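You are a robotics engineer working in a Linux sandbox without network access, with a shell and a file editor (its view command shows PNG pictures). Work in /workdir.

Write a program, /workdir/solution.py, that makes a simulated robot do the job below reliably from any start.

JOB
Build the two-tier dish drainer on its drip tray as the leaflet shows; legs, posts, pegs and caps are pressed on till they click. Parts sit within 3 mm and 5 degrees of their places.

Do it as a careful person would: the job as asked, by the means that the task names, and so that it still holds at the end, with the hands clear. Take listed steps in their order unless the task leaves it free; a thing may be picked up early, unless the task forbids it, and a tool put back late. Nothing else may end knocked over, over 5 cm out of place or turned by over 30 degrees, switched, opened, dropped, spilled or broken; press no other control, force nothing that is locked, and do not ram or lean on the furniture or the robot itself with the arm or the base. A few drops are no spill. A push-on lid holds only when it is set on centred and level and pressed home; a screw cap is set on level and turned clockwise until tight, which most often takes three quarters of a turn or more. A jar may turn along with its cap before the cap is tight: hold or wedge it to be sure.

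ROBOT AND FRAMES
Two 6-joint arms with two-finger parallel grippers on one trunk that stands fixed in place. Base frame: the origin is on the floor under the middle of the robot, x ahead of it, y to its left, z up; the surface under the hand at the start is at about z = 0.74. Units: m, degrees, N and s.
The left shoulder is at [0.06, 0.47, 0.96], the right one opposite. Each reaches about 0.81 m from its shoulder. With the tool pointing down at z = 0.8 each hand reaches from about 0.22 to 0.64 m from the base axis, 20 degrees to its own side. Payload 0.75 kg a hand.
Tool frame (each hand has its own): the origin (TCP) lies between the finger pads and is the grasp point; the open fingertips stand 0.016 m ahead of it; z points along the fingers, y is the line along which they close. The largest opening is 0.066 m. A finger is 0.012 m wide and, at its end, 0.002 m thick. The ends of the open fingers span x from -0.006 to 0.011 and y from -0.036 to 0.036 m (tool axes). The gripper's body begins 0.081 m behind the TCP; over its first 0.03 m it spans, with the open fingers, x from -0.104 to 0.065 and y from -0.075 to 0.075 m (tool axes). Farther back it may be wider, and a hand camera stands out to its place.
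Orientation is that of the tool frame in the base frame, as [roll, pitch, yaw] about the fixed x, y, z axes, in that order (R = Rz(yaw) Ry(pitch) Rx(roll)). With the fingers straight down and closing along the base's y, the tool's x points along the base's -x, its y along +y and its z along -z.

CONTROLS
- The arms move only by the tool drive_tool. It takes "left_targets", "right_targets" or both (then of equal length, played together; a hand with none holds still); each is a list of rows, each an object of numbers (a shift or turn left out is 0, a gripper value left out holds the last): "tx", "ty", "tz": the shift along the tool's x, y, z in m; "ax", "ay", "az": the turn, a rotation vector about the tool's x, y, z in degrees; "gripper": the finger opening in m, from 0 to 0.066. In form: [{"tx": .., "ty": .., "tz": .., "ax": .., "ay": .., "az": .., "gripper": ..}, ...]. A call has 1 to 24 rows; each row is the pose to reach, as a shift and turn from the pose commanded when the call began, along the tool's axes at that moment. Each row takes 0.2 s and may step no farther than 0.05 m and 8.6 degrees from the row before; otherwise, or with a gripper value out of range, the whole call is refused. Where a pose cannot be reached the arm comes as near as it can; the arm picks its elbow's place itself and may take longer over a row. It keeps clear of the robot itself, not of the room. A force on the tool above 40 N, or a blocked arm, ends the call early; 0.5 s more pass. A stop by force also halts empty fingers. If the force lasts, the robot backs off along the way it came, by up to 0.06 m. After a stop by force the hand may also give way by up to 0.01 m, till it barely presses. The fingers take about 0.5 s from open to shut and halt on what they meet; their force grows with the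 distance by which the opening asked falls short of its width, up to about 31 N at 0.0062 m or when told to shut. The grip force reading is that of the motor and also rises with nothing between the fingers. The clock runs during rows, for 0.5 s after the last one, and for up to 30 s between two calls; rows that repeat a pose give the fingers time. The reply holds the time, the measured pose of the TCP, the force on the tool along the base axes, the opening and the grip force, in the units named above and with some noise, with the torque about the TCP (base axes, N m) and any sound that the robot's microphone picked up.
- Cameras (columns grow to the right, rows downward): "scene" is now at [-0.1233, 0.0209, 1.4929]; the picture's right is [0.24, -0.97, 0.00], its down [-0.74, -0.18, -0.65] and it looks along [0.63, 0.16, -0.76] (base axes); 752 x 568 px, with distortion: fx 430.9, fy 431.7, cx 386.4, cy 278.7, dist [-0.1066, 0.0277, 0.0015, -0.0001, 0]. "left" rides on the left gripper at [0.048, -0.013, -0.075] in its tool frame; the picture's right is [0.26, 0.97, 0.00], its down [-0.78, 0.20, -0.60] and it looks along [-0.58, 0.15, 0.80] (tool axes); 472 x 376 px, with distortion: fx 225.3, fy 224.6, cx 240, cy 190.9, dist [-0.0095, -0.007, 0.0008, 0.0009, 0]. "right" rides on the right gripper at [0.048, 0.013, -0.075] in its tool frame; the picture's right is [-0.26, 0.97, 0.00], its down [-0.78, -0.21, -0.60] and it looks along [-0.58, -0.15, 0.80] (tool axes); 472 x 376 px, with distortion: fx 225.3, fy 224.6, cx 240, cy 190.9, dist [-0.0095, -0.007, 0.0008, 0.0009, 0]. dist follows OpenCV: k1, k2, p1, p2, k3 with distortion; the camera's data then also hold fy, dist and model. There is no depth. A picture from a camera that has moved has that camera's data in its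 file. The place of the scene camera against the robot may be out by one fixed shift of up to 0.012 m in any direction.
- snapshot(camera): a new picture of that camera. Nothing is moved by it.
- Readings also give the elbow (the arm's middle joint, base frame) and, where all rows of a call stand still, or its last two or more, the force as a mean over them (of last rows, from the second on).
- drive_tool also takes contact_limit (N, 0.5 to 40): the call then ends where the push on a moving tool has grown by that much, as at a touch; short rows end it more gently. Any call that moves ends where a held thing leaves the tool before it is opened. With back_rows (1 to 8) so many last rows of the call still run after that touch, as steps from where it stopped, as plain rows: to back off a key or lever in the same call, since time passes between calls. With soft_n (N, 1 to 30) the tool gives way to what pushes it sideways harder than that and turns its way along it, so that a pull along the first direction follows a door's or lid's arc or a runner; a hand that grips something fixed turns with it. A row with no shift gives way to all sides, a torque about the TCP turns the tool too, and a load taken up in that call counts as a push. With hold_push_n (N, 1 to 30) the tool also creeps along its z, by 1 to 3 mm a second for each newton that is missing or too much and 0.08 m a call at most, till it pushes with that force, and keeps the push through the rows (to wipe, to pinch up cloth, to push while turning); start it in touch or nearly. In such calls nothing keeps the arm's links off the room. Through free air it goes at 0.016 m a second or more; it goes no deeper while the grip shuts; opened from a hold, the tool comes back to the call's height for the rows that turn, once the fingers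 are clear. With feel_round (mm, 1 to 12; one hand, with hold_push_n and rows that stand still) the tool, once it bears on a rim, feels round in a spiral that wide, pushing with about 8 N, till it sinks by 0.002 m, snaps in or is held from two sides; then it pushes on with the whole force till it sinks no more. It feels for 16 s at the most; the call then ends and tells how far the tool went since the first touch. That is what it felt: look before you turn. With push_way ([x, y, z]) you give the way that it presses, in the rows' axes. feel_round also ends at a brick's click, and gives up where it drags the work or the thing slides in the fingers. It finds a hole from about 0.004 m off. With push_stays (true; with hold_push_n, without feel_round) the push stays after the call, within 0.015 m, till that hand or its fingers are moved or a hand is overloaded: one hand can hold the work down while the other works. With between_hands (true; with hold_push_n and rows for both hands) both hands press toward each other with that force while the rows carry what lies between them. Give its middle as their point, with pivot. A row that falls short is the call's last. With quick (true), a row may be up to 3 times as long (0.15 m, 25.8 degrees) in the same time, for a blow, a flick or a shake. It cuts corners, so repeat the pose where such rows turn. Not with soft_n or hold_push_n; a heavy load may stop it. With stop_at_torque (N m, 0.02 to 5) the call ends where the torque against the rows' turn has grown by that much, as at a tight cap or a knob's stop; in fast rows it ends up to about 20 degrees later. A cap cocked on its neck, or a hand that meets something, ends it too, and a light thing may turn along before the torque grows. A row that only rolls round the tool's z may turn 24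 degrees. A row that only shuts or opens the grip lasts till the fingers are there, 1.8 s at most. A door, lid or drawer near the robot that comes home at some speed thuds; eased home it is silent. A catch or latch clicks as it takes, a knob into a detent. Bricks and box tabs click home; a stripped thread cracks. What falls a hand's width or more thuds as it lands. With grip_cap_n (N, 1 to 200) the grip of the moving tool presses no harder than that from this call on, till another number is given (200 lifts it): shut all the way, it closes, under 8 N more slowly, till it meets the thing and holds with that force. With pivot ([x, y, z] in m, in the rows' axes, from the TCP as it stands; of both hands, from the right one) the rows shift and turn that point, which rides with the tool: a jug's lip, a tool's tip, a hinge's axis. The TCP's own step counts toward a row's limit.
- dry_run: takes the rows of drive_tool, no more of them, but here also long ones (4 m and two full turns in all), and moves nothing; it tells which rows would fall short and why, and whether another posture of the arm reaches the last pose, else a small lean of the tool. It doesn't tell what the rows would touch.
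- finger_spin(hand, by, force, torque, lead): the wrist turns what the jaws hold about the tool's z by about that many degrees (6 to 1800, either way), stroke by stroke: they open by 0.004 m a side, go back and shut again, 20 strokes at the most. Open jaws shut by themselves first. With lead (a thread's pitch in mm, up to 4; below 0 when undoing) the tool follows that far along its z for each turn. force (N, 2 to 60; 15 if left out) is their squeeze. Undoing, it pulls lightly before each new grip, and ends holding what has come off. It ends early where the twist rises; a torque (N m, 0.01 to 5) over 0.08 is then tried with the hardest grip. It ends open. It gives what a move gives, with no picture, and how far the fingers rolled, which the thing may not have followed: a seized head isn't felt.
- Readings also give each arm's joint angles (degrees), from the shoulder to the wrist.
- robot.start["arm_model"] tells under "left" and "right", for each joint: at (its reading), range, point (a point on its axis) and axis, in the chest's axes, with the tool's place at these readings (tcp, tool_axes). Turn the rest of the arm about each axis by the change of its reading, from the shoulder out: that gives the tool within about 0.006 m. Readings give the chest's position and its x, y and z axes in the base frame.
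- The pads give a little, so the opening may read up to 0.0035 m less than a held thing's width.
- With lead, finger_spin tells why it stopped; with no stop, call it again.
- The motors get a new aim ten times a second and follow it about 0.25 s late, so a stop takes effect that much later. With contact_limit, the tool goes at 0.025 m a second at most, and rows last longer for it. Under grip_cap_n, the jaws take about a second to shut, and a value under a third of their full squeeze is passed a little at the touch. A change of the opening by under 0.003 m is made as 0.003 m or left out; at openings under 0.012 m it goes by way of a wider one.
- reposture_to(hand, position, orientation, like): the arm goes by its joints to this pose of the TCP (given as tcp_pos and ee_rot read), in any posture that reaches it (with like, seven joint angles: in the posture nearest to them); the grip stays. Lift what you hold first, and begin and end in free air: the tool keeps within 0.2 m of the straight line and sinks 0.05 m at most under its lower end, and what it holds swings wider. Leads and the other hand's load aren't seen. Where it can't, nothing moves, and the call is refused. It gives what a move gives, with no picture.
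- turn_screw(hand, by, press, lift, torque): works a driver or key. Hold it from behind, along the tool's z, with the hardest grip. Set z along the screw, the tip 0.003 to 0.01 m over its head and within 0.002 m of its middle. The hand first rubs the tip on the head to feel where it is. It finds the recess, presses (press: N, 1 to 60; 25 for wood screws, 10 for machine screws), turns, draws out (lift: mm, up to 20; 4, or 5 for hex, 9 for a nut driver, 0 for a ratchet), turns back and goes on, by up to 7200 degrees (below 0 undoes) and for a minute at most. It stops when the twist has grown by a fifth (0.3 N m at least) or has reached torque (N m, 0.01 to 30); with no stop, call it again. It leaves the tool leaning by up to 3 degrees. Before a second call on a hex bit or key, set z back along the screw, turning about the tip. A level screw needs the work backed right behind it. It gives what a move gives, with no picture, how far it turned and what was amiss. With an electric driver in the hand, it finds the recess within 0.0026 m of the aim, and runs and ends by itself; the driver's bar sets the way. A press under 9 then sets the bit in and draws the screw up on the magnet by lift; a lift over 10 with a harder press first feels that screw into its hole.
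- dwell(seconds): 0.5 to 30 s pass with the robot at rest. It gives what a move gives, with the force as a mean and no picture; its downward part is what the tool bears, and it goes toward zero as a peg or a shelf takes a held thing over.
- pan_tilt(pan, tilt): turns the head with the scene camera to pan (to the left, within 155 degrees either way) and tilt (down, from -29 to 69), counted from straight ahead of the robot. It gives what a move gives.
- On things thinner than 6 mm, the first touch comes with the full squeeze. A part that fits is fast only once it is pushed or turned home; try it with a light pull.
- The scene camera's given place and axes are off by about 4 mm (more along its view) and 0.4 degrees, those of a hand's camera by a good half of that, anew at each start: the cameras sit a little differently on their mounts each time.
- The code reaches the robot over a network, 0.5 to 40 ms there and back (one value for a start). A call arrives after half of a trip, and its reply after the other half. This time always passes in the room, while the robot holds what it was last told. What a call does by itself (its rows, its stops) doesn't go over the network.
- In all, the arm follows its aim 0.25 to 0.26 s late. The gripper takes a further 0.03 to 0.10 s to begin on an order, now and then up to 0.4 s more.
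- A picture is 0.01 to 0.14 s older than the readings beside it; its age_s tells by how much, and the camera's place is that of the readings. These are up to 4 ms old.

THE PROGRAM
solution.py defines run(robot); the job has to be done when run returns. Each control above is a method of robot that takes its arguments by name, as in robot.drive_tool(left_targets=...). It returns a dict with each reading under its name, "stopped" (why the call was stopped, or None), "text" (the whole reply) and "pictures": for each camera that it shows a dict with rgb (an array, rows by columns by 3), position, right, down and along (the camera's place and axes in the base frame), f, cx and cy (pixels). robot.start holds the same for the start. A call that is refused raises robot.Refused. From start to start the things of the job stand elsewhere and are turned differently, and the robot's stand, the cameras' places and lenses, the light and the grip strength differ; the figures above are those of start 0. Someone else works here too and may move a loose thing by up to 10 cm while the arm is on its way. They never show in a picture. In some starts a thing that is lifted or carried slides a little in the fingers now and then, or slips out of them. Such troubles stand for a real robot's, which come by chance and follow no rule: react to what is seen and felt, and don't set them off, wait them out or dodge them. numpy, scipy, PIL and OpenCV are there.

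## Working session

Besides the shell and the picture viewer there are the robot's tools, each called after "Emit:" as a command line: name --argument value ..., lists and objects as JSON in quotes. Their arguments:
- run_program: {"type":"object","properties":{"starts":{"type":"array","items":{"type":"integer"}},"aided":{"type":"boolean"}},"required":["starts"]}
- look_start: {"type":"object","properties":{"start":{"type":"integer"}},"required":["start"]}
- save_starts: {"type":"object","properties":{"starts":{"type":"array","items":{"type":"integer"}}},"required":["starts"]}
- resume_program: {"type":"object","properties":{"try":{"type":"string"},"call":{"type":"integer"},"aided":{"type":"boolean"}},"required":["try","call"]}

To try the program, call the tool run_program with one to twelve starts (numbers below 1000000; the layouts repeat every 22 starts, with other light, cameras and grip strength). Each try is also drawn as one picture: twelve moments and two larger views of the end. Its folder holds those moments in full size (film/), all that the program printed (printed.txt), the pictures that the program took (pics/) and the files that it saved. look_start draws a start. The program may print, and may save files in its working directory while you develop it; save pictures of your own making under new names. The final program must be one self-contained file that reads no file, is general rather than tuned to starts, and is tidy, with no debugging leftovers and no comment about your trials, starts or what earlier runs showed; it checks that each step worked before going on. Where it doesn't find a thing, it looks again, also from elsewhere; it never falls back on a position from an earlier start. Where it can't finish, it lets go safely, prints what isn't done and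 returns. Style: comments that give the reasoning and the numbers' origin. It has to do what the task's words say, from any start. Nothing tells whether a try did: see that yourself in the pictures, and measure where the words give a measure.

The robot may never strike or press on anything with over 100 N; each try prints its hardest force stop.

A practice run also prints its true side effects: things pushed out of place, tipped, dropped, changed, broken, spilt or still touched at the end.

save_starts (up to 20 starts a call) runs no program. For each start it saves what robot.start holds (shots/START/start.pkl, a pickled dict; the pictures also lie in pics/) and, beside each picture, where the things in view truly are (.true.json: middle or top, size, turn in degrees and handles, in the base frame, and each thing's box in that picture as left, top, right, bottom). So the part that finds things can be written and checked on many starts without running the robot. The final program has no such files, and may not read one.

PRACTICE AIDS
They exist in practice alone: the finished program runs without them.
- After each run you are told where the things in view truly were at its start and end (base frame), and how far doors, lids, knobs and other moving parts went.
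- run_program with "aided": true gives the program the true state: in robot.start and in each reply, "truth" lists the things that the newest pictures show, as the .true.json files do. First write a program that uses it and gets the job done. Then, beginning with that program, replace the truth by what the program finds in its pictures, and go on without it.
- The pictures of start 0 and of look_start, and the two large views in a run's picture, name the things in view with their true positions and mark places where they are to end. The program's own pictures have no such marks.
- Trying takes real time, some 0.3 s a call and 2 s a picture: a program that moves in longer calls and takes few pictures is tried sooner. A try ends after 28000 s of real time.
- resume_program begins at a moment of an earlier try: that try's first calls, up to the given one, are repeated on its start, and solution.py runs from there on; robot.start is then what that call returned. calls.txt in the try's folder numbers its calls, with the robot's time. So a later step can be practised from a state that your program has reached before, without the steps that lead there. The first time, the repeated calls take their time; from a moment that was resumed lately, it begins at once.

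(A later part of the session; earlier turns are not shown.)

View /workdir/runs/032_start205/film.png

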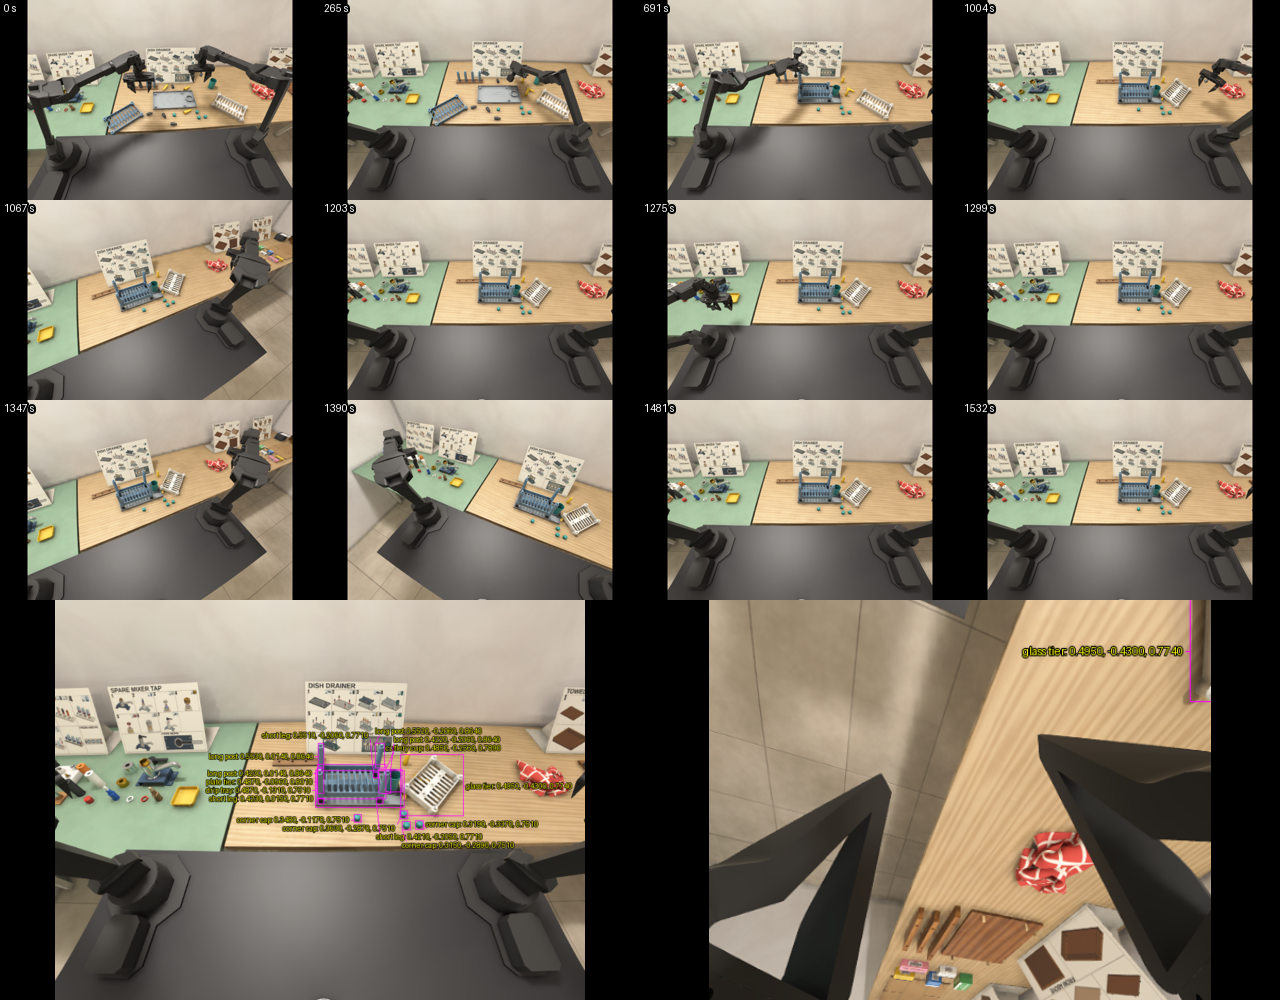

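```bash
cd /workdir; cat dev/lg.sh; dev/lg.sh 032_start205 870 1200 . 90
```

```text
#!/bin/bash
# lg.sh run t0 t1 [pattern] [max]
awk -v a=$2 -v b=$3 '$2>=a && $2<=b' /workdir/runs/$1/log.txt | grep -v "   fit \|STATE" | grep -E "${4:-.}" | cut -c1-190 | head -${5:-40}
469  872.0    start q [-64.7  63.1  34.6  27.   27.  147.6] at [-0.6 -0.2 15.1] axis [-0.2  0.1] F [-1.7  3.2  1. ] open 19.5
472  874.9    push 2 at [ 1.5  1.6 11.8] axis [-0.9 -0.2] F [-1.   2.1  5.9] open 19.5
474  876.4    push 3.5 at [-1.7  0.2  3.4] axis [0.7 0.4] F [ 0.2 -0.2  5.5] open 19.5
476  878.1    push 6 at [-4.1 -0.5  3.1] axis [2.9 1.1] F [-1.1  2.2 13. ] open 19.5
477  879.6    [drive_tool] None | heard: snap
477  879.6    push 9 at [-4.6 -0.8  2.2] axis [2.6 1. ] F [ 1.6 -0.9 13.8] open 19.5
478  881.0  pressed True
481  884.4  SEAT post [-0.4  0.3  2.5 -0.3 -0.5 -0. ] truth- [ 0.1 -0.5  0.5] tilt 0
482  884.4 ===== MOVE glass tier [ 391.8 -552.2  761.6] axis [-0.  0.  1.] right lean -12 at [0, 0, 15] to seat [-35.   0. 165.]
486  897.9  loose [ 390.7 -549.8  760.2] hd -100 lead 0.00 truth- [ 0.3 -0.2  0.8] tilt 0
489  902.9  closed 8.4 off [-0.3  0.2  0.6 -0.2 -0.   0.1] q [-18.6  28.2 114.2   9.   48.   25.7]
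491  904.9  load open 8.4 F 27 truth- [ 0.8 -0.   0.8] tilt 0
492  910.8    [drive_tool] stopped in row 24 (right hand): the held thing left the tool; the commanded pose is now the measured one | stopped in row 24 (right hand): the held thing left the 
492  910.8 PRINT Looking the work over: the glass tier slipped out of the right hand
497  917.5 stock 3s {} {'peg': 2}
499  922.0 stock 0s {} {'peg': 1}
501  924.3 stock 0s {} {'peg': 1}
501  924.3 ===== SEARCH 4
510  937.1 stock 0s {} {'peg': 1}
513  944.8 stock 0s {} {'peg': 1}
515  948.7 stock 0s {} {'peg': 1}
519  958.4 stock 1s {} {'peg': 1}
520  958.4 stock 0s {} {'peg': 1}
520  958.4 ===== MOVE glass tier [ 512.1 -433.8  761. ] axis [-0.  0.  1.] right lean 12 at [0, 0, 15] to seat [-35.   0. 165.]
524  970.8 PRINT Looking the work over: the glass tier is not where it was
527  977.6 stock 3s {} {'peg': 1}
529  981.7 stock 0s {} {'peg': 1}
531  983.8 stock 0s {} {'peg': 1}
531  983.8 ===== SEARCH 4
540  995.8 stock 1s {} {'glass tier': 1}
542  999.9 stock 0s {} {'glass tier': 1}
545 1004.0 ===== MOVE glass tier [ 497.8 -431.6  762. ] axis [-0.  0.  1.] right lean 12 at [0, 0, 15] to seat [-35.   0. 165.]
547 1007.1 PRINT Looking the work over: the glass tier is not where it was
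550 1012.6 stock 3s {} {'peg': 1}
552 1016.8 stock 0s {} {'peg': 1}
554 1019.0 stock 0s {} {'peg': 1}
554 1019.0 ===== SEARCH 4
562 1029.0 stock 0s {} {'peg': 1}
564 1033.9 stock 0s {} {'peg': 1}
567 1042.3 stock 0s {} {'peg': 1}
570 1048.3 stock 0s {} {'peg': 1}
571 1048.3 stock 0s {} {'peg': 1}
571 1048.3 ===== MOVE glass tier [ 509.2 -437.2  761. ] axis [-0. -0.  1.] right lean 12 at [0, 0, 15] to seat [-35.   0. 165.]
573 1051.9 PRINT Looking the work over: the glass tier is not where it was
576 1058.8 stock 3s {} {'glass tier': 1, 'peg': 1}
578 1063.2 stock 2s {} {'glass tier': 1, 'peg': 1}
580 1067.2 stock 3s {} {'glass tier': 1, 'peg': 1}
580 1067.2 ===== SEARCH 4
589 1083.5 stock 1s {} {'peg': 1}
592 1091.8 stock 0s {} {'peg': 1}
595 1097.5 stock 0s {} {'peg': 1}
597 1101.2 stock 0s {} {'glass tier': 1, 'peg': 1}
598 1101.2 stock 2s {} {'glass tier': 1, 'peg': 1}
600 1108.2 stock 3s {} {'glass tier': 1, 'peg': 1}
602 1112.5 stock 2s {} {'glass tier': 1, 'peg': 1}
604 1116.5 stock 2s {} {'glass tier': 1, 'peg': 1}
604 1116.5 ===== SEARCH 8
613 1130.5 stock 0s {} {'glass tier': 1, 'peg': 1}
617 1140.9 stock 0s {} {'glass tier': 1, 'peg': 1}
619 1144.4 stock 1s {} {'glass tier': 1, 'peg': 1}
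622 1152.5 stock 0s {} {'glass tier': 1, 'peg': 1}
625 1160.3 stock 0s {} {'glass tier': 1, 'peg': 1}
629 1172.6 stock 0s {} {'glass tier': 1, 'peg': 1}
633 1183.2 stock 0s {} {'glass tier': 1, 'peg': 1}
637 1193.1 stock 0s {} {'peg': 1}
637 1193.1 PRINT Looking the work over: no glass tier can be brought to its seat
```

```bash
cd /workdir; awk '$2>=958 && $2<=1052' runs/032_start205/log.txt | grep "fit .* glass" | head; cat src/h_search.py
```

```text
524  970.8   fit 192 glass tier share 0.21 n 1146 off [14.7  5.1  0.2  0.3 -1.2  9.3] 0.2s
547 1007.1   fit 198 glass tier share 0.38 n 938 off [ 2.5 -1.9  0.8  0.2 -1.2  3.2] 0.2s
573 1051.9   fit 204 glass tier share 0.24 n 1145 off [14.7  0.3  1.2  0.5 -0.9  7.6] 0.2s
# ---------------------------------------------------------------- finding things by colour

BOARD = 8 * MM   # the posts come standing on a board this thick
STANDING = ("post", "cap", "cup")   # how the parts come; legs and pegs come lying
FLOORS = {"tray": TRAY_FLOOR * MM, "plate tier": 20 * MM, "glass tier": 5 * MM}   # where a fallen part lies
DIP = {"peg": 4.5, "cup": -2.4}   # degrees by which a tapered part's axis sinks when it lies


def ramp(x, zero, one):
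    return np.clip((x - zero) / (one - zero), 0, 1)


def wood_colour(view, rgb):
    """The wooden table's colour in a picture: the warmest large area where the table has to be.

    In a warm light the wall, and even the tray, come near to it.
    """
    v, u = np.indices(view.free.shape)[:, ::4, ::4].reshape(2, -1)
    depth, (r, g, b) = view.on_level(np.c_[u, v], TABLE)[:, 0], rgb[v, u].T
    warm = (depth > EDGE) & (depth < 0.8) & (r > g) & (r < 1.4 * g) & (b < 0.9 * g) & (b > 0.55 * g) & (g > 70)
    if warm.mean() < 0.02:
        return np.float32([198, 171, 136])   # its mean over cameras and lights
    return np.median(rgb[v, u][warm & (b / g < np.percentile((b / g)[warm], 20) + 0.07)], 0)


def colours(view):
    """How much each pixel looks like each kind of thing (0 to 1).

    Colours count as logarithms of ratios to the wooden table's, which takes out the camera's
    cast and the light's strength. Against it, red and blue are at (-0.12, 0.21) in greys, at
    (-0.26, 0.29) in the blue parts and at (-0.4, 0.12) in the green table; a paler camera shrinks all alike.
    """
    rgb = cv2.GaussianBlur(view.rgb.astype(np.float32), (0, 0), 0.5) + 12
    ratio = np.log(rgb / wood_colour(view, rgb))
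    red, light, blue = ratio[..., 0] - ratio[..., 1], ratio[..., 1], ratio[..., 2] - ratio[..., 1]
    red = np.where(rgb[..., 0] > 256, np.maximum(red, 0), red)   # overexposed, it is more than it shows
    teal = ramp(red + blue, -0.2, -0.5) * ramp(red, -0.1, -0.3)
    bluish = ramp(red + 0.72 * blue, 0.01, -0.035) * ramp(blue + 0.4 * red, 0.05, 0.12)
    grey = ramp(blue, 0.06, 0.15) * ramp(red, -0.32, -0.22) * ramp(red, 0.15, 0.0)
    warm = ramp(np.abs(blue), 0.13, 0.08) * ramp(red, -0.12, -0.07) * ramp(red, 0.4, 0.3)
    paint = {"peg": ramp(blue, -0.15, -0.42) * ramp(red, 0.35, 0.2), "cap": teal, "post": bluish * (1 - teal),
             "leg": ramp(light, -0.15, -0.6) * np.maximum(grey, ramp(light, -0.8, -1.1)) * (1 - teal) * (1 - 0.6 * bluish),
             "tray": grey, "glass tier": grey * ramp(light, -0.5, -0.1),
             "wood": warm * ramp(light, -1.3, -1.0),
             "green": ramp(np.abs(red + 0.4), 0.2, 0.15) * ramp(blue, 0.22, 0.17) * ramp(light, -0.8, -0.6)}
    paint["cup"], paint["plate tier"] = paint["cap"], paint["post"]
    for kind in ("plate tier", "glass tier"):   # the table shows between the slats
        paint[kind] = cv2.morphologyEx(paint[kind], cv2.MORPH_CLOSE, np.ones((7, 7), np.uint8))
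    return paint


def is_round(kind):
    return not len(SHAPES[kind].boxes)


def at_rest(kind, R, floor=TABLE):
    """The pose with this orientation that stands on the floor, with its middle over the origin."""
    shape = SHAPES[kind]
    middle = R @ (shape.low + shape.high) / 2
    return pose((-middle[0], -middle[1], floor - (shape.corners @ R[2]).min()), R)


def attitudes(kind, step=15):
    """The ways in which a part can rest, the usual one first; each with its yaws, `step` degrees apart."""
    if not is_round(kind):
        return [turn("z", np.arange(0, 180, step))]
    standing, lying = np.eye(3)[None], turn("z", np.arange(0, 360, step)) @ turn("y", 90 + DIP.get(kind, 0))
    return [standing, lying] if kind in STANDING else [lying, standing]


def reversed_of(thing):
    """The same outline, end for end."""
    R = turn("x" if is_round(thing.kind) and abs(thing.pose[2, 2]) > 0.5 else "z", 180) @ thing.pose[:3, :3]
    return Thing(thing.kind, pose(thing.middle - R @ (thing.shape.low + thing.shape.high) / 2, R))


def about(thing_pose, point, shift, degrees):
    """Covariance, in a thing's own axes, of deviations (mm) along the outer axes about an outer point."""
    return spread_of(np.multiply(shift, MM), degrees, inv(thing_pose) @ pose(point))


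def blockers(view, things):
    return [(t.shape, inv(view.pose) @ t.pose) for t in things
            if angle(t.middle - view.pose[:3, 3], view.pose[:3, 2]) < 75 or not is_round(t.kind)]


def silhouette(view, thing, margin=0):
    """(window of the picture, share of each pixel in it that the thing covers); drawn three times as fine."""
    T = inv(view.pose) @ thing.pose
    pieces = [view.project(apply(T, piece)) for piece in
              (thing.shape.pieces if is_round(thing.kind) else [thing.shape.corners])]
    size = view.free.shape[::-1]
    low = np.clip(np.vstack(pieces).min(0) - margin - 1, 0, np.subtract(size, 1)).astype(int)
    high = np.clip(np.vstack(pieces).max(0) + margin + 2, low + 1, size).astype(int)
    fine = np.zeros(3 * (high - low)[::-1], np.uint8)
    for piece in pieces:
        cv2.fillConvexPoly(fine, cv2.convexHull(np.clip(3 * (piece - low) + 1, -9000, 9000).round().astype(np.int32)), 255)
    cover = cv2.resize(fine, tuple(high - low), interpolation=cv2.INTER_AREA).astype(np.float32) / 255
    return np.s_[low[1]:high[1], low[0]:high[0]], cover


def covered(view, things, margin):
    """The pixels that these things may cover."""
    mask = np.zeros(view.free.shape, np.uint8)
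    for thing in things:
        if apply(inv(view.pose), thing.middle)[2] > 0.02:
            window, cover = silhouette(view, thing)
            mask[window] |= cover > 0.3
    return cv2.dilate(mask, np.ones((2 * margin + 1,) * 2, np.uint8)) > 0


def stencil(view, thing):
    """Weights that give the mean inside a thing's outline less the mean on a band round it."""
    band = max(2, int(view.focal[0] * 6 * MM / length(thing.middle - view.pose[:3, 3])))
    window, inside = silhouette(view, thing, band + 1)
    ring = cv2.dilate(inside, np.ones((2 * band + 1,) * 2, np.uint8)) - inside
    return window, inside / max(inside.sum(), 1), ring / max(ring.sum(), 1)


class Search:
    """Looks for parts in one picture: by colour and outline first, then by their edges."""

    def __init__(self, view):
        self.view, self.paint = view, colours(view)

    def likeness(self, thing, hidden):
        """(share in sight, its colour inside less that round it, share of table round it)."""
        window, inside, ring = stencil(self.view, thing)
        seen, paint = ~hidden[window] & (self.view.free[window] > 0), self.paint[thing.kind][window]
        table = np.maximum(self.paint["wood"][window], 0.6 * self.paint["green"][window])
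        inside, ring = inside * seen, ring * seen
        mean = lambda values, weights: (values * weights).sum() / (weights.sum() + 1e-3)
        return inside.sum(), mean(paint, inside) - mean(paint, ring), mean(table, ring)

    def patches(self, kind, hidden, floor, allowed):
        """For each patch of this kind's colour and each attitude: (attitude, thing that fits it best)."""
        view, shape = self.view, SHAPES[kind]
        paint = self.paint[kind] * ~hidden * view.free
        scale = view.focal[0] / max(1.3 * (view.pose[2, 3] - floor), 0.1)   # pixels per metre, roughly
        width, reach = scale * 2 * shape.high[1], int(scale * 0.4 * (shape.high - shape.low).max()) + 3
        blurred = cv2.GaussianBlur(paint, (0, 0), width / 3)
        v, u = np.nonzero((blurred > 0.15) & (blurred == cv2.dilate(blurred, np.ones((int(width) | 1,) * 2, np.uint8))))
        # What is hidden speaks neither for nor much against a part.
        padded = cv2.copyMakeBorder(np.where(hidden | (view.free == 0), np.float32(0.3), paint), *[reach] * 4,
                                    cv2.BORDER_CONSTANT, value=0.3)

        def put(R, pixel):
            T = at_rest(kind, R, floor + BOARD * (kind == "post" and R[2, 2] > 0.9 and floor == TABLE))
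            return Thing(kind, shifted(T, view.on_level(pixel, Thing(kind, T).middle[2])[0] * (1, 1, 0)))

        def matched(R, pixel):
            (rows, columns), inside, ring = stencil(view, put(R, pixel))
            scores = cv2.matchTemplate(padded[rows.start:rows.stop + 2 * reach, columns.start:columns.stop + 2 * reach],
                                       inside - ring, cv2.TM_CCORR)
            # The outline has to keep the patch's own pixel inside, or it would jump to a neighbour.
            u, v = pixel - (columns.start, rows.start)
            keeps = np.pad(inside, reach)[v:v + 2 * reach + 1, u:u + 2 * reach + 1][::-1, ::-1] > 0
            _, score, _, where = cv2.minMaxLoc(scores, keeps.astype(np.uint8))
            return score, put(R, pixel + where - reach)

        peaks = [p for p in np.c_[u, v][np.argsort(-blurred[v, u])] if allowed(put(np.eye(3), p).middle)]
        return [(i, max((matched(R, peak) for R in yaws), key=lambda m: m[0])[1])
                for peak in peaks[:40] for i, yaws in enumerate(attitudes(kind))]

    def refit(self, thing, others, shift, yaw, rise=0.8, flipped=False):
        """(share of its edges found, thing) for one that may be off by so much (mm, degrees) or end for end.

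        A standing part is tried on its head only if it may have `flipped`.
        """
        view, hidden, fitted = self.view, covered(self.view, others, 1), []
        for way in [thing] + [reversed_of(thing)] * bool(thing.pose[2, 2] < 0.5 or thing.kind == "tray" or flipped):
            spread = about(way.pose, way.middle, (shift, shift, rise), (0.5, 0.5, yaw))
            fit = view.fit([(way.shape, np.eye(4))], inv(view.pose) @ way.pose, spread, blockers(view, others))
            seen = Thing(way.kind, view.pose @ fit.pose)
            # An upright cap scores 0.3 and more over its reverse; on its head it rocks, and both score alike.
            lead = way.lead + 0.15 * (way.pose[2, 2] < -0.5)
            fitted.append((fit.share + 2 * self.likeness(seen, hidden)[1] + lead, fit.share, seen))
        score, share, seen = max(fitted, key=lambda f: f[0])
        seen.lead = score - min(f[0] for f in fitted)
        return share, seen

    def misses(self, thing, others):
        """Whether the thing's place is in sight and does not show it."""
        seen, colour, _ = self.likeness(thing, covered(self.view, others, 1))
        return seen > 0.6 and colour < 0.2

    def candidates(self, kind, count, known, doubted, support):
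        """[(score, thing)] for parts of this kind that rest on the table (support None), the tray or a tier."""
        floor = TABLE if support is None else support.pose[2, 3] + FLOORS[support.kind]
        above = [t for t in known if support is None or (t is not support and t.middle[2] > floor)]
        hidden = covered(self.view, above, 1)

        def allowed(point):
            if support is None:
                return EDGE - 0.02 < point[0] < 0.93 and abs(point[1]) < 0.8
            return (np.abs(apply(inv(support.pose), point)) < support.shape.high)[:2].all()

        def merit(thing, attitude):
            seen, colour, table = self.likeness(thing, hidden)
            # Posts and tiers may stand before anything; small things before a leaflet are its drawings.
            fits = ramp(table, 0.25, 0.6) if support is None and kind in ("leg", "cap", "peg") else 1
            doubts = sum(t.kind == kind and length(t.middle - thing.middle) < 0.012 for t in doubted)
            # From one side a standing part looks much like one that lies pointing away: the usual way wins.
            return colour * fits * ramp(seen, 0, 0.4) - 0.2 * attitude - 0.25 * doubts

        rated = [(merit(thing, i), i, thing) for i, thing in self.patches(kind, hidden, floor, allowed)]
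        tried, fitted = [], []
        for score, attitude, thing in sorted(rated, key=lambda r: -r[0]):
            if score > 0.1 and len(tried) < 2 * count + 2 and all(length(thing.middle - t) > 0.008 for t in tried):
                tried.append(thing.middle)
                share, thing = self.refit(thing, above, 3 if is_round(kind) else 9, 6)
                # The studs and shadows of a support lend edges, and nothing lies inside another thing.
                sunk = World(known).distance(apply(thing.pose, SKINS[kind])).min() < -4 * MM
                fitted.append((merit(thing, attitude) + share - 0.1 * (support is not None) - 0.2 * sunk, thing))
        return fitted

    def find(self, kind, count, known, doubted=(), supports=()):
        """Up to `count` parts of this kind besides the known things, on the table or on these supports."""
        fitted = [c for support in (None, *supports) for c in self.candidates(kind, count, known, doubted, support)]
        found = []
        for score, thing in sorted(fitted, key=lambda f: -f[0]):
            # True parts score 1 to 1.6, other things up to 0.8.
            if score > 0.87 and len(found) < count and self.likeness(thing, covered(self.view, found, 0))[0] > 0.6:
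                found.append(Thing(kind, thing.pose))
        return found


class Clutter:
    """All else on the table (leaflets, towel, other kits), from one picture of the scene camera.

    The picture has no depth. Wherever it does not show the table, a column is taken to stand,
    as high as the picture allows; 0.34 m at most, which is over the leaflets' tops.
    """
    CELL, LOW, SIZE = 0.008, np.array([0.2, -0.9, TABLE]), (90, 226, 50)

    def __init__(self, search, things):
        view, paint = search.view, search.paint
        explained = covered(view, things, 2) | (view.free == 0)
        odd = (np.maximum(paint["wood"], paint["green"]) < 0.4) & ~explained
        # Blurred rims and the seam between the tables drop out; a leaflet's drawings are filled in.
        odd = ndimage.binary_closing(ndimage.binary_opening(odd, np.ones((5, 5))), np.ones((13, 13)))
        cells = self.LOW + self.CELL * np.moveaxis(np.indices(self.SIZE), 0, -1)
        u, v = np.moveaxis(view.project(apply(inv(view.pose), cells.reshape(-1, 3))), -1, 0)

        def at(picture):
            return ndimage.map_coordinates(np.uint8(picture), [v, u], order=0).reshape(self.SIZE) > 0

        on_table = cells[..., 0, 0] > EDGE + 0.02
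        heights = np.cumprod(at(odd | explained), 2).sum(2) * self.CELL * at(odd)[..., 0] * on_table
        # A leaflet goes on behind a cup that hides its foot.
        heights = np.minimum(ndimage.grey_closing(heights, (1, 11)), 0.34)
        for post in things:
            if post.kind == "post":   # their board is the table's colour; it is 0.045 m wide, the posts 0.058 m apart
                heights = np.maximum(heights, BOARD * (length((cells[:, :, 0] - post.middle)[..., :2]) < 0.036))
        solid = cells[..., 2] - TABLE < 1.01 * heights[..., None]
        self.gaps = np.minimum(ndimage.distance_transform_edt(~solid) * self.CELL, FAR)
        self.bare = at((paint["wood"] > 0.4) | explained)[..., 0] & (cells[..., 0, 0] > EDGE)

    def distance(self, points):
        cells = np.maximum((points - self.LOW) / self.CELL, (-9, -9, 0)).T
        return ndimage.map_coordinates(self.gaps, cells, order=1, cval=FAR) - 1 * MM

    def over_wood(self, points):
        return ndimage.map_coordinates(np.uint8(self.bare), ((points - self.LOW) / self.CELL).T[:2], order=0) > 0
```

```bash
cd /workdir; cat src/j_eyes.py
```

```text
# ---------------------------------------------------------------- looking and moving

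SURPRISE = 45   # chi-square in six dimensions beyond which a fit does not agree with the calibration


class Eyes:
    """Keeps the calibration and the things' places up to date, and moves the arms among them."""

    def __init__(self, robot):
        self.robot, self.pan = robot, None
        self.arms = [Arm(robot, "left"), Arm(robot, "right")]
        self.clutter = None
        self.troubled = set()   # the kinds of which a part may have fallen
        self.forget()

    def forget(self):
        self.calibration = Calibration(self.arms)
        self.loose = []
        self.doubted = []   # what a closer look did not bear out
        self.built = []     # these count from the tray

    @property
    def drainer(self):
        return [Thing(part.kind, self.calibration.tray @ part.pose) for part in self.built]

    @property
    def world(self):
        return World(self.loose + self.drainer, self.clutter)

    def missing(self, kind):
        held = [arm.load for arm in self.arms if arm.load is not None]
        return len(STEPS[kind]) - sum(t.kind == kind for t in self.loose + self.built + held)

    def travel(self, arm, goal, opening=None):
        """Takes the arm to these joints, with the other one out of the way."""
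        for other in self.arms:
            if other is not arm:
                self.park(other)
        self.drive(arm, goal, opening)

    def drive(self, arm, goal, opening=None):
        """The less room there is, the slower; a load is carried gently."""
        width = arm.opening if opening is None else max(opening, arm.opening)
        for (spare, pace), strays in itertools.product(((0.022, 1.0), (0.010, 0.5), (0.003, 0.25)), (0, 200)):
            way = route(arm, self.world, arm.q, goal, width, spare, strays)
            if way is not None:
                # The arm runs 0.25 s late and would cut corners, so it halts at each.
                return arm.follow(np.repeat(way, 2, 0)[:-1], opening, min(pace, 1 if arm.load is None else 0.4))
        raise Trouble(f"there is no way for the {arm.name} arm")

    def park(self, arm):
        """Out to the arm's own side, clear of the other arm and of the scene camera's view; a load stays over the table."""
        spots, outward = grid((0.4, 0.34), (0.5, 0.4, 0.3), (1.05, 1.14)), 5
        if arm.load is None:
            spots, outward = grid([0.2], [0.66], [1.05]), 55
        q = arm.joints(pose(spots * (1, arm.side, 1), turn("z", outward * arm.side) @ DOWN))
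        goal = q[np.argmax(np.minimum(self.world.slack(arm, q, arm.opening, arm.load, coarse=True), 0.022))]
        if np.abs(arm.q - goal).max() > 8:
            self.drive(arm, goal)

    def viewpoints(self, arm, targets, random):
        """Safe postures from which the hand camera sees one of these points each, from 0.19 to 0.36 m."""
        count, outward = len(targets), heading(targets - arm.origin)
        R = (turn("z", outward + random.uniform(-75, 75, count)) @ turn("y", random.uniform(-55, 5, count))
             @ DOWN @ turn("z", random.uniform(-140, 140, count)))
        # The camera aims with the part of its picture that lies beside the fingers.
        sight = arm.eye[:3, 3] + random.uniform(0.19, 0.36, (count, 1)) * unit((-0.35, 0.1 * arm.side, 1))
        q = arm.joints(pose(targets - (R @ sight[..., None])[..., 0], R))
        q = q[arm.room(q) > 8]
        return q[(self.world.slack(arm, q, WIDE, coarse=True) > 0.02) & (arm.tool_at(q)[:, 2, 3] > TABLE + 0.1)][:120]

    # ---- the drainer

    def fit_drainer(self, view, camera, play, in_the_way, tries=8):
        """Fits what is built so far to a picture; a fit that agrees with the calibration refines it."""
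        expected, _, spread = self.calibration.expect(camera, play)
        fit = view.fit([(part.shape, part.pose) for part in self.built], expected, 2.25 * spread,
                       blockers(view, in_the_way), tries)
        # Right fits find 0.6 to 0.8 of the edges, wrong ones about 0.2.
        if fit.share > 0.58 and fit.count > 150 and self.calibration.surprise(camera, play, fit) > SURPRISE:
            self.calibration.loosen_tray(3 * MM, 1.5)   # it has been pushed a little
        least = 0.52 if len(self.built) == 1 else 0.45   # the bare tray has few edges to tell it by
        fit.good = fit.share > least and fit.count > 60 and self.calibration.surprise(camera, play, fit) < SURPRISE
        if fit.good:
            self.calibration.surprise(camera, play, fit, update=True)
            view.pose = camera()
        return fit

    def see_drainer(self, arm, view):
        """The fit of the drainer in this hand's picture."""
        held = [] if arm.load is None else [Thing(arm.load.kind, arm.tool @ arm.load.pose)]
        return self.fit_drainer(view, lambda: arm.camera, self.calibration.play(arm.tool), self.loose + held,
                                40 if arm.views < 2 else 8)

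    def calibrate(self, arm):
        """Looks at the tray from those postures that tell most about the arm's errors."""
        cal, random = self.calibration, np.random.default_rng(arm.looks)
        q = self.viewpoints(arm, apply(cal.tray, random.uniform(-1, 1, (1500, 3)) * (0.08, 0.03, 0)), random)
        slopes = [cal.slope(lambda: inv(arm.tool_at(r + arm.errors[:6]) @ arm.eye) @ cal.tray)[1] for r in q]
        plays = [cal.play(T) for T in arm.tool_at(q)]
        failed, left = 0, list(range(len(q)))
        while arm.views < VIEWS:
            if failed == 3 or not left:
                self.forget()   # the tray has been moved, or an earlier fit was wrong
                raise Trouble(f"the {arm.name} camera does not find the tray")
            gains = np.array([np.linalg.slogdet(np.eye(6) + np.linalg.solve(plays[i], slopes[i] @ cal.spread @ slopes[i].T))[1]
                              for i in left])
            # Until one picture has been fitted the hand may be centimetres off, so it stays high.
            merit = gains - np.abs(q[left] - arm.q).max(1) / 200 if arm.views else arm.tool_at(q[left])[:, 2, 3]
            self.travel(arm, q[left.pop(np.argmax(merit))], WIDE)
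            good = self.see_drainer(arm, arm.look()).good
            arm.views, failed = arm.views + good, failed + (not good)

    # ---- the table

    def scene(self, pan):
        """A picture of the scene camera, with the arms masked; the drainer is found in it anew."""
        if pan != self.pan:
            self.robot.pan_tilt(pan=pan, tilt=52)   # at this tilt it sees both edges of the table
            self.pan = pan
        view = View(self.robot.snapshot(camera="scene")["pictures"]["scene"])
        given, cal = view.pose, self.calibration
        view.pose = cal.scene_camera(given)
        for arm in self.arms:
            for hull in arm.hulls():
                view.cover(apply(inv(view.pose), hull))

        def fitted():
            return self.fit_drainer(view, lambda: cal.scene_camera(given), spread_of(0.7 * MM, 0.15), self.loose)

        fit = fitted() if self.built else None
        if fit is None or not fit.good and fit.count > 200:
            tray = self.find_tray(view)
            if tray is not None:
                self.built = self.built or [Thing("tray", np.eye(4))]
                cal.place[:] = *tray[:2, 3], heading(tray[:3, 0])
                cal.loosen_tray(0.01, 2)
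                fitted()
        return view

    def find_tray(self, view):
        """The tray's pose: bare by its colour, built upon by a wide search round where it stood."""
        if len(self.built) < 6:
            found = Search(view).find("tray", 1, [])
            return found[0].pose if found else None
        fit = view.fit([(part.shape, part.pose) for part in self.built], inv(view.pose) @ self.calibration.tray,
                       spread_of((0.04, 0.04, 0.001), (0.2, 0.2, 8)), tries=30)
        return view.pose @ fit.pose if fit.share > 0.5 else None

    def take_stock(self, search):
        """Strikes out the loose things that a picture shows to be gone, and looks for all that are missing."""
        self.loose = [t for t in self.loose if not search.misses(t, self.world.without(t).things)]
        things = self.drainer
        # The large and gaudy things come first, so that no dark corner of theirs passes for a leg.
        for kind in ("plate tier", "glass tier", "cup", "post", "peg", "cap", "leg"):
            if self.missing(kind):
                supports = [t for t in things if t.kind in FLOORS and is_round(kind)]   # a part may have fallen on them
                self.loose += search.find(kind, self.missing(kind), self.loose + things, self.doubted, supports)

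    def survey(self):
        """Looks the table over with the arms out of the way, turning the head if something is missing."""
        for arm in self.arms:
            self.park(arm)
        searches = []
        for pan in (0, 25, -25):
            search = Search(self.scene(pan))
            if self.built:
                searches.append(search)
                self.take_stock(search)
                if not any(map(self.missing, STEPS)):
                    break
        if not searches:
            raise Trouble("the tray is not to be seen")
        if len(self.built) == 1:   # later the drainer hides too much
            self.clutter = Clutter(searches[0], self.loose + self.drainer)

    def search_closely(self, looks):
        """Looks for what is missing with the hand cameras, first where the scene camera cannot see."""
        if not any(map(self.missing, STEPS)):
            return
        spots = grid(np.arange(EDGE, 0.8, 0.02), np.arange(-0.7, 0.71, 0.02), [TABLE + 0.01])
        spots = spots[self.world.distance(spots) > 5 * MM]
        tops = [apply(t.pose, grid((-0.1, 0, 0.1), (-0.05, 0.05), [0.03])) for t in self.drainer if t.kind in FLOORS]
        spots = np.vstack([spots] + tops)

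        def in_sight(view, camera):
            seen = view.shows(apply(inv(camera), spots))
            for t in self.world.things:
                seen[seen] = ~t.shape.hides(apply(inv(t.pose), camera[:3, 3]), apply(inv(t.pose), spots[seen]), 3 * MM)
            return seen

        view, choices = self.scene(0), []
        worth = np.where(in_sight(view, view.pose), 1.0, 30.0)
        worth[-sum(map(len, tops)):] = 30.0
        for arm in self.arms:
            random = np.random.default_rng(arm.looks)
            arm.grip(WIDE)
            view = arm.look()
            for q in self.viewpoints(arm, random.choice(spots, 1500, p=worth / worth.sum()), random):
                camera = arm.tool_at(q) @ arm.eye
                choices.append((arm, q, in_sight(view, camera) & (length(spots - camera[:3, 3]) < 0.42)))
        for _ in range(looks):
            if not any(map(self.missing, STEPS)):
                break
            arm, q, seen = max(choices, key=lambda choice: worth @ choice[2])
            worth[seen] /= 10
            self.travel(arm, q)
            self.take_stock(Search(arm.look()))

    # ---- close looks

    def see_loose(self, arm, thing):
        """Finds a loose thing near where it is thought to be."""
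        search = Search(arm.look())
        # A post may stand on its board or beside it, and a fallen part lies on ribs or slats.
        exact = thing.kind != "post" and apply(thing.pose, thing.shape.corners)[:, 2].min() < TABLE + 3 * MM
        flipped = thing.kind in self.troubled and thing.kind in ("cap", "cup")
        share, seen = search.refit(thing, self.world.without(thing).things, 5, 8, 0.8 if exact else 4, flipped)
        # Right fits find 0.6 to 0.95 of the edges; a tier that is off by a slat finds half of them.
        if share < (0.48 if is_round(thing.kind) else 0.58) or search.misses(seen, []):
            self.loose.remove(thing)
            self.doubted.append(thing)
            raise Trouble(f"the {thing.kind} is not where it was")
        thing.pose, thing.lead = seen.pose, seen.lead

    def see_load(self, arm, view):
        """Finds the held part, and tells whether it did. Between flat pads it can slide and swivel."""
        load, in_the_way = arm.load, blockers(view, self.drainer)

        def fitted(swivel, slide):
            T = pose(PAD, turn("y", swivel)) @ pose(-PAD) @ load.pose
            spread = about(T, PAD, (slide, 0.7, slide), (1.2, slide + 1, 1.2))
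            return view.fit([(load.shape, np.eye(4))], inv(arm.eye) @ T, spread, in_the_way)

        def merit(other):   # seen from its end, a part fits nearly as well 10 mm farther off
            slid = length(apply(arm.eye @ other.pose @ inv(load.pose), PAD) - PAD)
            return other.share * ramp(other.count, 20, 60) - 0.01 * slid / MM + 0.08 * (other is fit)

        fit = fitted(0, 2)
        if fit.share < 0.65:
            swivels = range(-120, 121, 15) if is_round(load.kind) else (-15, 0, 15)
            fit = max([fit] + [fitted(swivel, 5) for swivel in swivels], key=merit)
        if fit.share > 0.35:
            load.pose = arm.eye @ fit.pose
        return fit.share > 0.35
```

```bash
cd /workdir; cat src/c_vision.py
```

```text
# ---------------------------------------------------------------- pictures

TURN_WEIGHT = 11.0   # ten degrees between two edges' directions count as two pixels between them


class View:
    """One picture with its lens; all geometry in it is in the camera's own frame."""

    def __init__(self, picture):
        self.rgb = np.ascontiguousarray(picture["rgb"], np.uint8)
        self.focal = np.array([picture["f"], picture.get("fy", picture["f"])])
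        self.centre = np.array([picture["cx"], picture["cy"]])
        self.lens = np.array(picture.get("dist", np.zeros(5)), float)
        u, _, v = np.linalg.svd(np.array([picture[k] for k in ("right", "down", "along")], float).T)
        self.pose = pose(picture["position"], u @ v)
        self.free = np.ones(self.rgb.shape[:2], np.uint8)
        self.tree = None

    def project(self, points):
        x, y = np.moveaxis(points[..., :2] / np.maximum(points[..., 2:], 1e-3), -1, 0)
        r = np.minimum(x * x + y * y, 3.0)
        k1, k2, p1, p2, k3 = self.lens
        bend = 1 + r * (k1 + r * (k2 + r * k3))
        return np.stack([x * bend + 2 * p1 * x * y + p2 * (r + 2 * x * x),
                         y * bend + 2 * p2 * x * y + p1 * (r + 2 * y * y)], -1) * self.focal + self.centre

    def rays(self, pixels):
        K = np.array([[self.focal[0], 0, self.centre[0]], [0, self.focal[1], self.centre[1]], [0, 0, 1]])
        xy = cv2.undistortPoints(np.array(pixels, float).reshape(-1, 1, 2), K, self.lens)[:, 0]
        return np.c_[xy, np.ones(len(xy))]

    def on_level(self, pixels, z):
        """Where these pixels lie (base frame) if they are at height z."""
        rays = self.rays(pixels) @ self.pose[:3, :3].T
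        return self.pose[:3, 3] + rays * (z - self.pose[2, 3]) / np.minimum(rays[:, 2:], -1e-3)

    def cover(self, points, margin=3):
        """Marks the convex body with these corners as hiding what is behind it."""
        points = points[points[:, 2] > 0.004]
        if len(points) > 2:
            hull = cv2.convexHull(np.clip(self.project(points), -3000, 3000).round().astype(np.int32))
            cv2.fillConvexPoly(self.free, hull, 0)
            cv2.polylines(self.free, [hull], True, 0, 2 * margin)

    def shows(self, points):
        u, v = self.project(points).round().astype(int).T
        rows, columns = self.free.shape
        inside = (points[:, 2] > 0.01) & (u > 2) & (v > 2) & (u < columns - 3) & (v < rows - 3)
        return inside & (self.free[np.clip(v, 0, rows - 1), np.clip(u, 0, columns - 1)] > 0)

    def find_edges(self):
        """Edge points to a fraction of a pixel, indexed by place and direction."""
        if self.tree is not None:
            return
        # The root lifts the dark tones, in which legs and fingers differ.
        image = cv2.GaussianBlur(255 * (self.rgb.astype(np.float32) / 255) ** 0.75, (0, 0), 0.8)
        gx, gy = (cv2.Scharr(image, cv2.CV_32F, *d) / 32 for d in ((1, 0), (0, 1)))
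        xx, xy, yy = (gx * gx).mean(2), (gx * gy).mean(2), (gy * gy).mean(2)
        way = 0.5 * np.arctan2(2 * xy, xx - yy)
        size = np.sqrt(0.5 * (xx + yy + np.hypot(xx - yy, 2 * xy)))
        noise = max(float(np.percentile(size, 25)), 0.35)
        dx, dy = (np.int16(64 * size * f(way)) for f in (np.cos, np.sin))
        v, u = np.nonzero(cv2.Canny(dx, dy, 64 * 2.2 * noise, 64 * 4.5 * noise, L2gradient=True))
        way = way[v, u]
        normal = np.c_[np.cos(way), np.sin(way)]
        before, after = (ndimage.map_coordinates(size, [v + s * normal[:, 1], u + s * normal[:, 0]], order=1)
                         for s in (-1, 1))
        peak = 0.5 * (before - after) / np.minimum(before + after - 2 * size[v, u], -1e-6)
        self.edge_at = np.c_[u, v] + np.clip(peak, -0.7, 0.7)[:, None] * normal
        brighter = normal[:, 0] * gx[v, u].sum(1) + normal[:, 1] * gy[v, u].sum(1)
        self.edge_normal, self.edge_size = normal * np.where(brighter < 0, -1, 1)[:, None], size[v, u]
        self.tree = cKDTree(np.c_[self.edge_at, TURN_WEIGHT * self.edge_normal])
        # For 16 directions: how near each pixel is to a clear edge of that direction (0 to 1).
        way = np.arctan2(self.edge_normal[:, 1], self.edge_normal[:, 0]) / DEG
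        self.near = np.zeros((16,) + self.free.shape, np.float32)
        for k in range(16):
            chosen = np.abs(wrap(way - 22.5 * k)) < 18
            self.near[k, v[chosen], u[chosen]] = np.minimum(self.edge_size[chosen] / 5, 1)
            self.near[k] = cv2.GaussianBlur(cv2.dilate(self.near[k], np.ones((3, 3), np.uint8)), (0, 0), 1.2)

    def visible(self, T, parts, blockers=(), spacing=4.0):
        """The edges to be seen of parts [(shape, pose in the frame T)], in that frame.

        blockers: (shape, pose in the camera's frame) of other things that may be in the way.
        """
        found = []
        for shape, where in parts:
            upright = (self.pose @ T @ where)[2, 2] > 0.9
            rows = shape.edges(inv(T @ where)[:3, 3], self.focal[0], spacing, upright)
            found.append(np.c_[apply(where, rows[:, :3]), rows[:, 3:6] @ where[:3, :3].T,
                               rows[:, 6:] @ where[:3, :3].T])
        found = np.vstack(found)
        found = found[self.shows(apply(T, found[:, :3]))]
        for shape, where, grow in ([(s, T @ w, -0.3 * MM) for s, w in parts]
                                   + [(s, w, 1.5 * MM) for s, w in blockers]):
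            back = inv(where)
            found = found[~shape.hides(back[:3, 3], apply(back @ T, found[:, :3]), grow)]
        return found

    def outline(self, T, edges):
        """Pixels of these edges, their normals (to the bright side), and where that side is known."""
        pixels, ahead, dark = (self.project(apply(T, edges[:, :3] + step))
                               for step in (0, 1e-4 * edges[:, 3:6], 1e-4 * edges[:, 6:]))
        normal = unit((ahead - pixels)[:, ::-1] * (1, -1) + 1e-12)
        side = ((dark - pixels) * normal).sum(1)
        return pixels, normal * np.where(side > 0, -1, 1)[:, None], side != 0

    def match(self, T, edges, within):
        """For each edge point the distance to the picture's nearest like edge, and its slope by T."""
        pixels, normal, sided = self.outline(T, edges)
        (gap, index), (other_gap, other) = (
            self.tree.query(np.c_[pixels, s * TURN_WEIGHT * normal], distance_upper_bound=within + 2.5)
            for s in (1, -1))
        swap = ~sided & (other_gap < gap)
        found = np.isfinite(gap) | swap
        index = np.where(found, np.where(swap, other, index), 0)
        error = np.where(found, ((self.edge_at[index] - pixels) * normal).sum(1), 1e3)
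        seen = apply(T, edges[:, :3])
        pull = normal * self.focal / seen[:, 2:]
        pull = np.c_[pull, -(pull * seen[:, :2]).sum(1) / seen[:, 2]] @ T[:3, :3]
        return error, np.c_[pull, np.cross(edges[:, :3], pull)]

    def settle(self, T, edges, prior, widths):
        """Gauss-Newton on the edges' distances, with a Tukey weight that narrows step by step."""
        expected, stiffness = prior
        for width in widths:
            error, slope = self.match(T, edges, width)
            weight = np.maximum(1 - (error / width) ** 2, 0) ** 2
            # Neighbouring points err alike, so each counts as if it were good to 1 pixel only.
            known = (slope.T * weight) @ slope
            step = np.linalg.solve(known + stiffness, slope.T @ (weight * error)
                                   - stiffness @ to_six(inv(expected) @ T))
            T = T @ from_six(step)
        return T, known, np.exp(-0.5 * (error / 0.8) ** 2).mean()

    def fit(self, parts, expected, spread, blockers=(), tries=8):
        """Fits the pose of parts in the camera's frame to the picture's edges.

        spread: covariance of the shift and turn by which `expected` may be off, in its own axes.
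        """
        self.find_edges()
        spread = np.diag(np.square(spread)) if np.ndim(spread) == 1 else spread
        prior = (expected, np.linalg.inv(spread))
        edges, spacing = self.visible(expected, parts, blockers), 3.0
        if len(edges) < 50:   # a small or distant thing
            edges, spacing = self.visible(expected, parts, blockers, 1.5), 1.5
        if len(edges) < 12:
            return Fit(expected, np.zeros((6, 6)), 0.0, len(edges))
        few = edges[::max(1, len(edges) // 200)]

        def tried(start, widths):
            T, _, share = self.settle(start, few, prior, widths)
            off = to_six(inv(expected) @ T)
            return share - 0.003 * off @ prior[1] @ off, T

        best = max((tried(T, (8, 6, 5, 4, 3, 2.5, 2, 2)) for T in self.guesses(expected, spread, few, tries)),
                   key=lambda b: b[0])
        # A fit may hang on a neighbouring edge: shake it along the ways that it is least sure of.
        root = np.linalg.cholesky(spread)
        slope = self.match(best[1], few, 2)[1] @ root
        sizes, ways = np.linalg.eigh(slope.T @ slope / len(few))
        for size, way in zip(sizes, ways.T):
            if np.sqrt(max(size, 0)) > 0.8:
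                shake = root @ way * 2.2 / np.sqrt(size)
                best = max([best] + [tried(best[1] @ from_six(s * shake), (3, 3, 2.5, 2, 2)) for s in (1, -1)],
                           key=lambda b: b[0])
        T = best[1]
        for widths in ((3, 2.5, 2), (2, 1.6, 1.6, 1.6)):
            edges = self.visible(T, parts, blockers, spacing)
            if len(edges) < 12:
                return Fit(expected, np.zeros((6, 6)), 0.0, len(edges))
            T, known, share = self.settle(T, edges, prior, widths)
        return Fit(T, known, share, len(edges))

    def guesses(self, expected, spread, edges, count):
        """Starting poses: the likeliest ways to be off, each scored by the edges that it meets."""
        pixels, normal, sided = self.outline(expected, edges)
        root = np.linalg.cholesky(spread)
        moves = np.array([self.project(apply(expected @ from_six(1e-2 * v), edges[:, :3])) - pixels
                          for v in root.T]) * 1e2
        ways, sizes, _ = np.linalg.svd(moves.reshape(6, -1) / np.sqrt(len(edges)), full_matrices=False)
        # A grid about 3 pixels fine, out to 3 standard deviations, along the four main ways.
        fine = max(3.0, (np.prod(np.maximum(6 * sizes[:4], 3.0)) / 6000) ** 0.25)
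        axes = [np.arange(-int(3 * s / fine), int(3 * s / fine) + 1) * fine / s for s in sizes[:4]]
        grid = np.array(list(itertools.product(*axes))) @ ways[:, :4].T
        grid = grid[np.linalg.norm(grid, axis=1) < 3.3]
        moved = pixels + (grid @ moves.reshape(6, -1)).reshape(len(grid), -1, 2)
        u, v = (np.clip(moved[..., k].round().astype(int), 0, self.free.shape[1 - k] - 1) for k in (0, 1))
        way = np.round(np.arctan2(normal[:, 1], normal[:, 0]) / np.pi * 8).astype(int) % 16
        near = np.maximum(self.near[way, v, u], self.near[(way + 8) % 16, v, u] * ~sided)
        chosen = []
        for i in np.argsort(0.004 * (grid ** 2).sum(1) - near.mean(1))[:200]:
            if len(chosen) < count and all(np.abs(moved[i] - moved[k]).mean() > 2.0 for k in chosen):
                chosen.append(i)
        return [expected] + [expected @ from_six(root @ grid[i]) for i in chosen]


class Fit:
    """A fitted pose, the information the picture gave on it, and the share found of `count` edge points."""

    def __init__(self, T, known, share, count):
        self.pose, self.known, self.share, self.count = T, known, share, count
```

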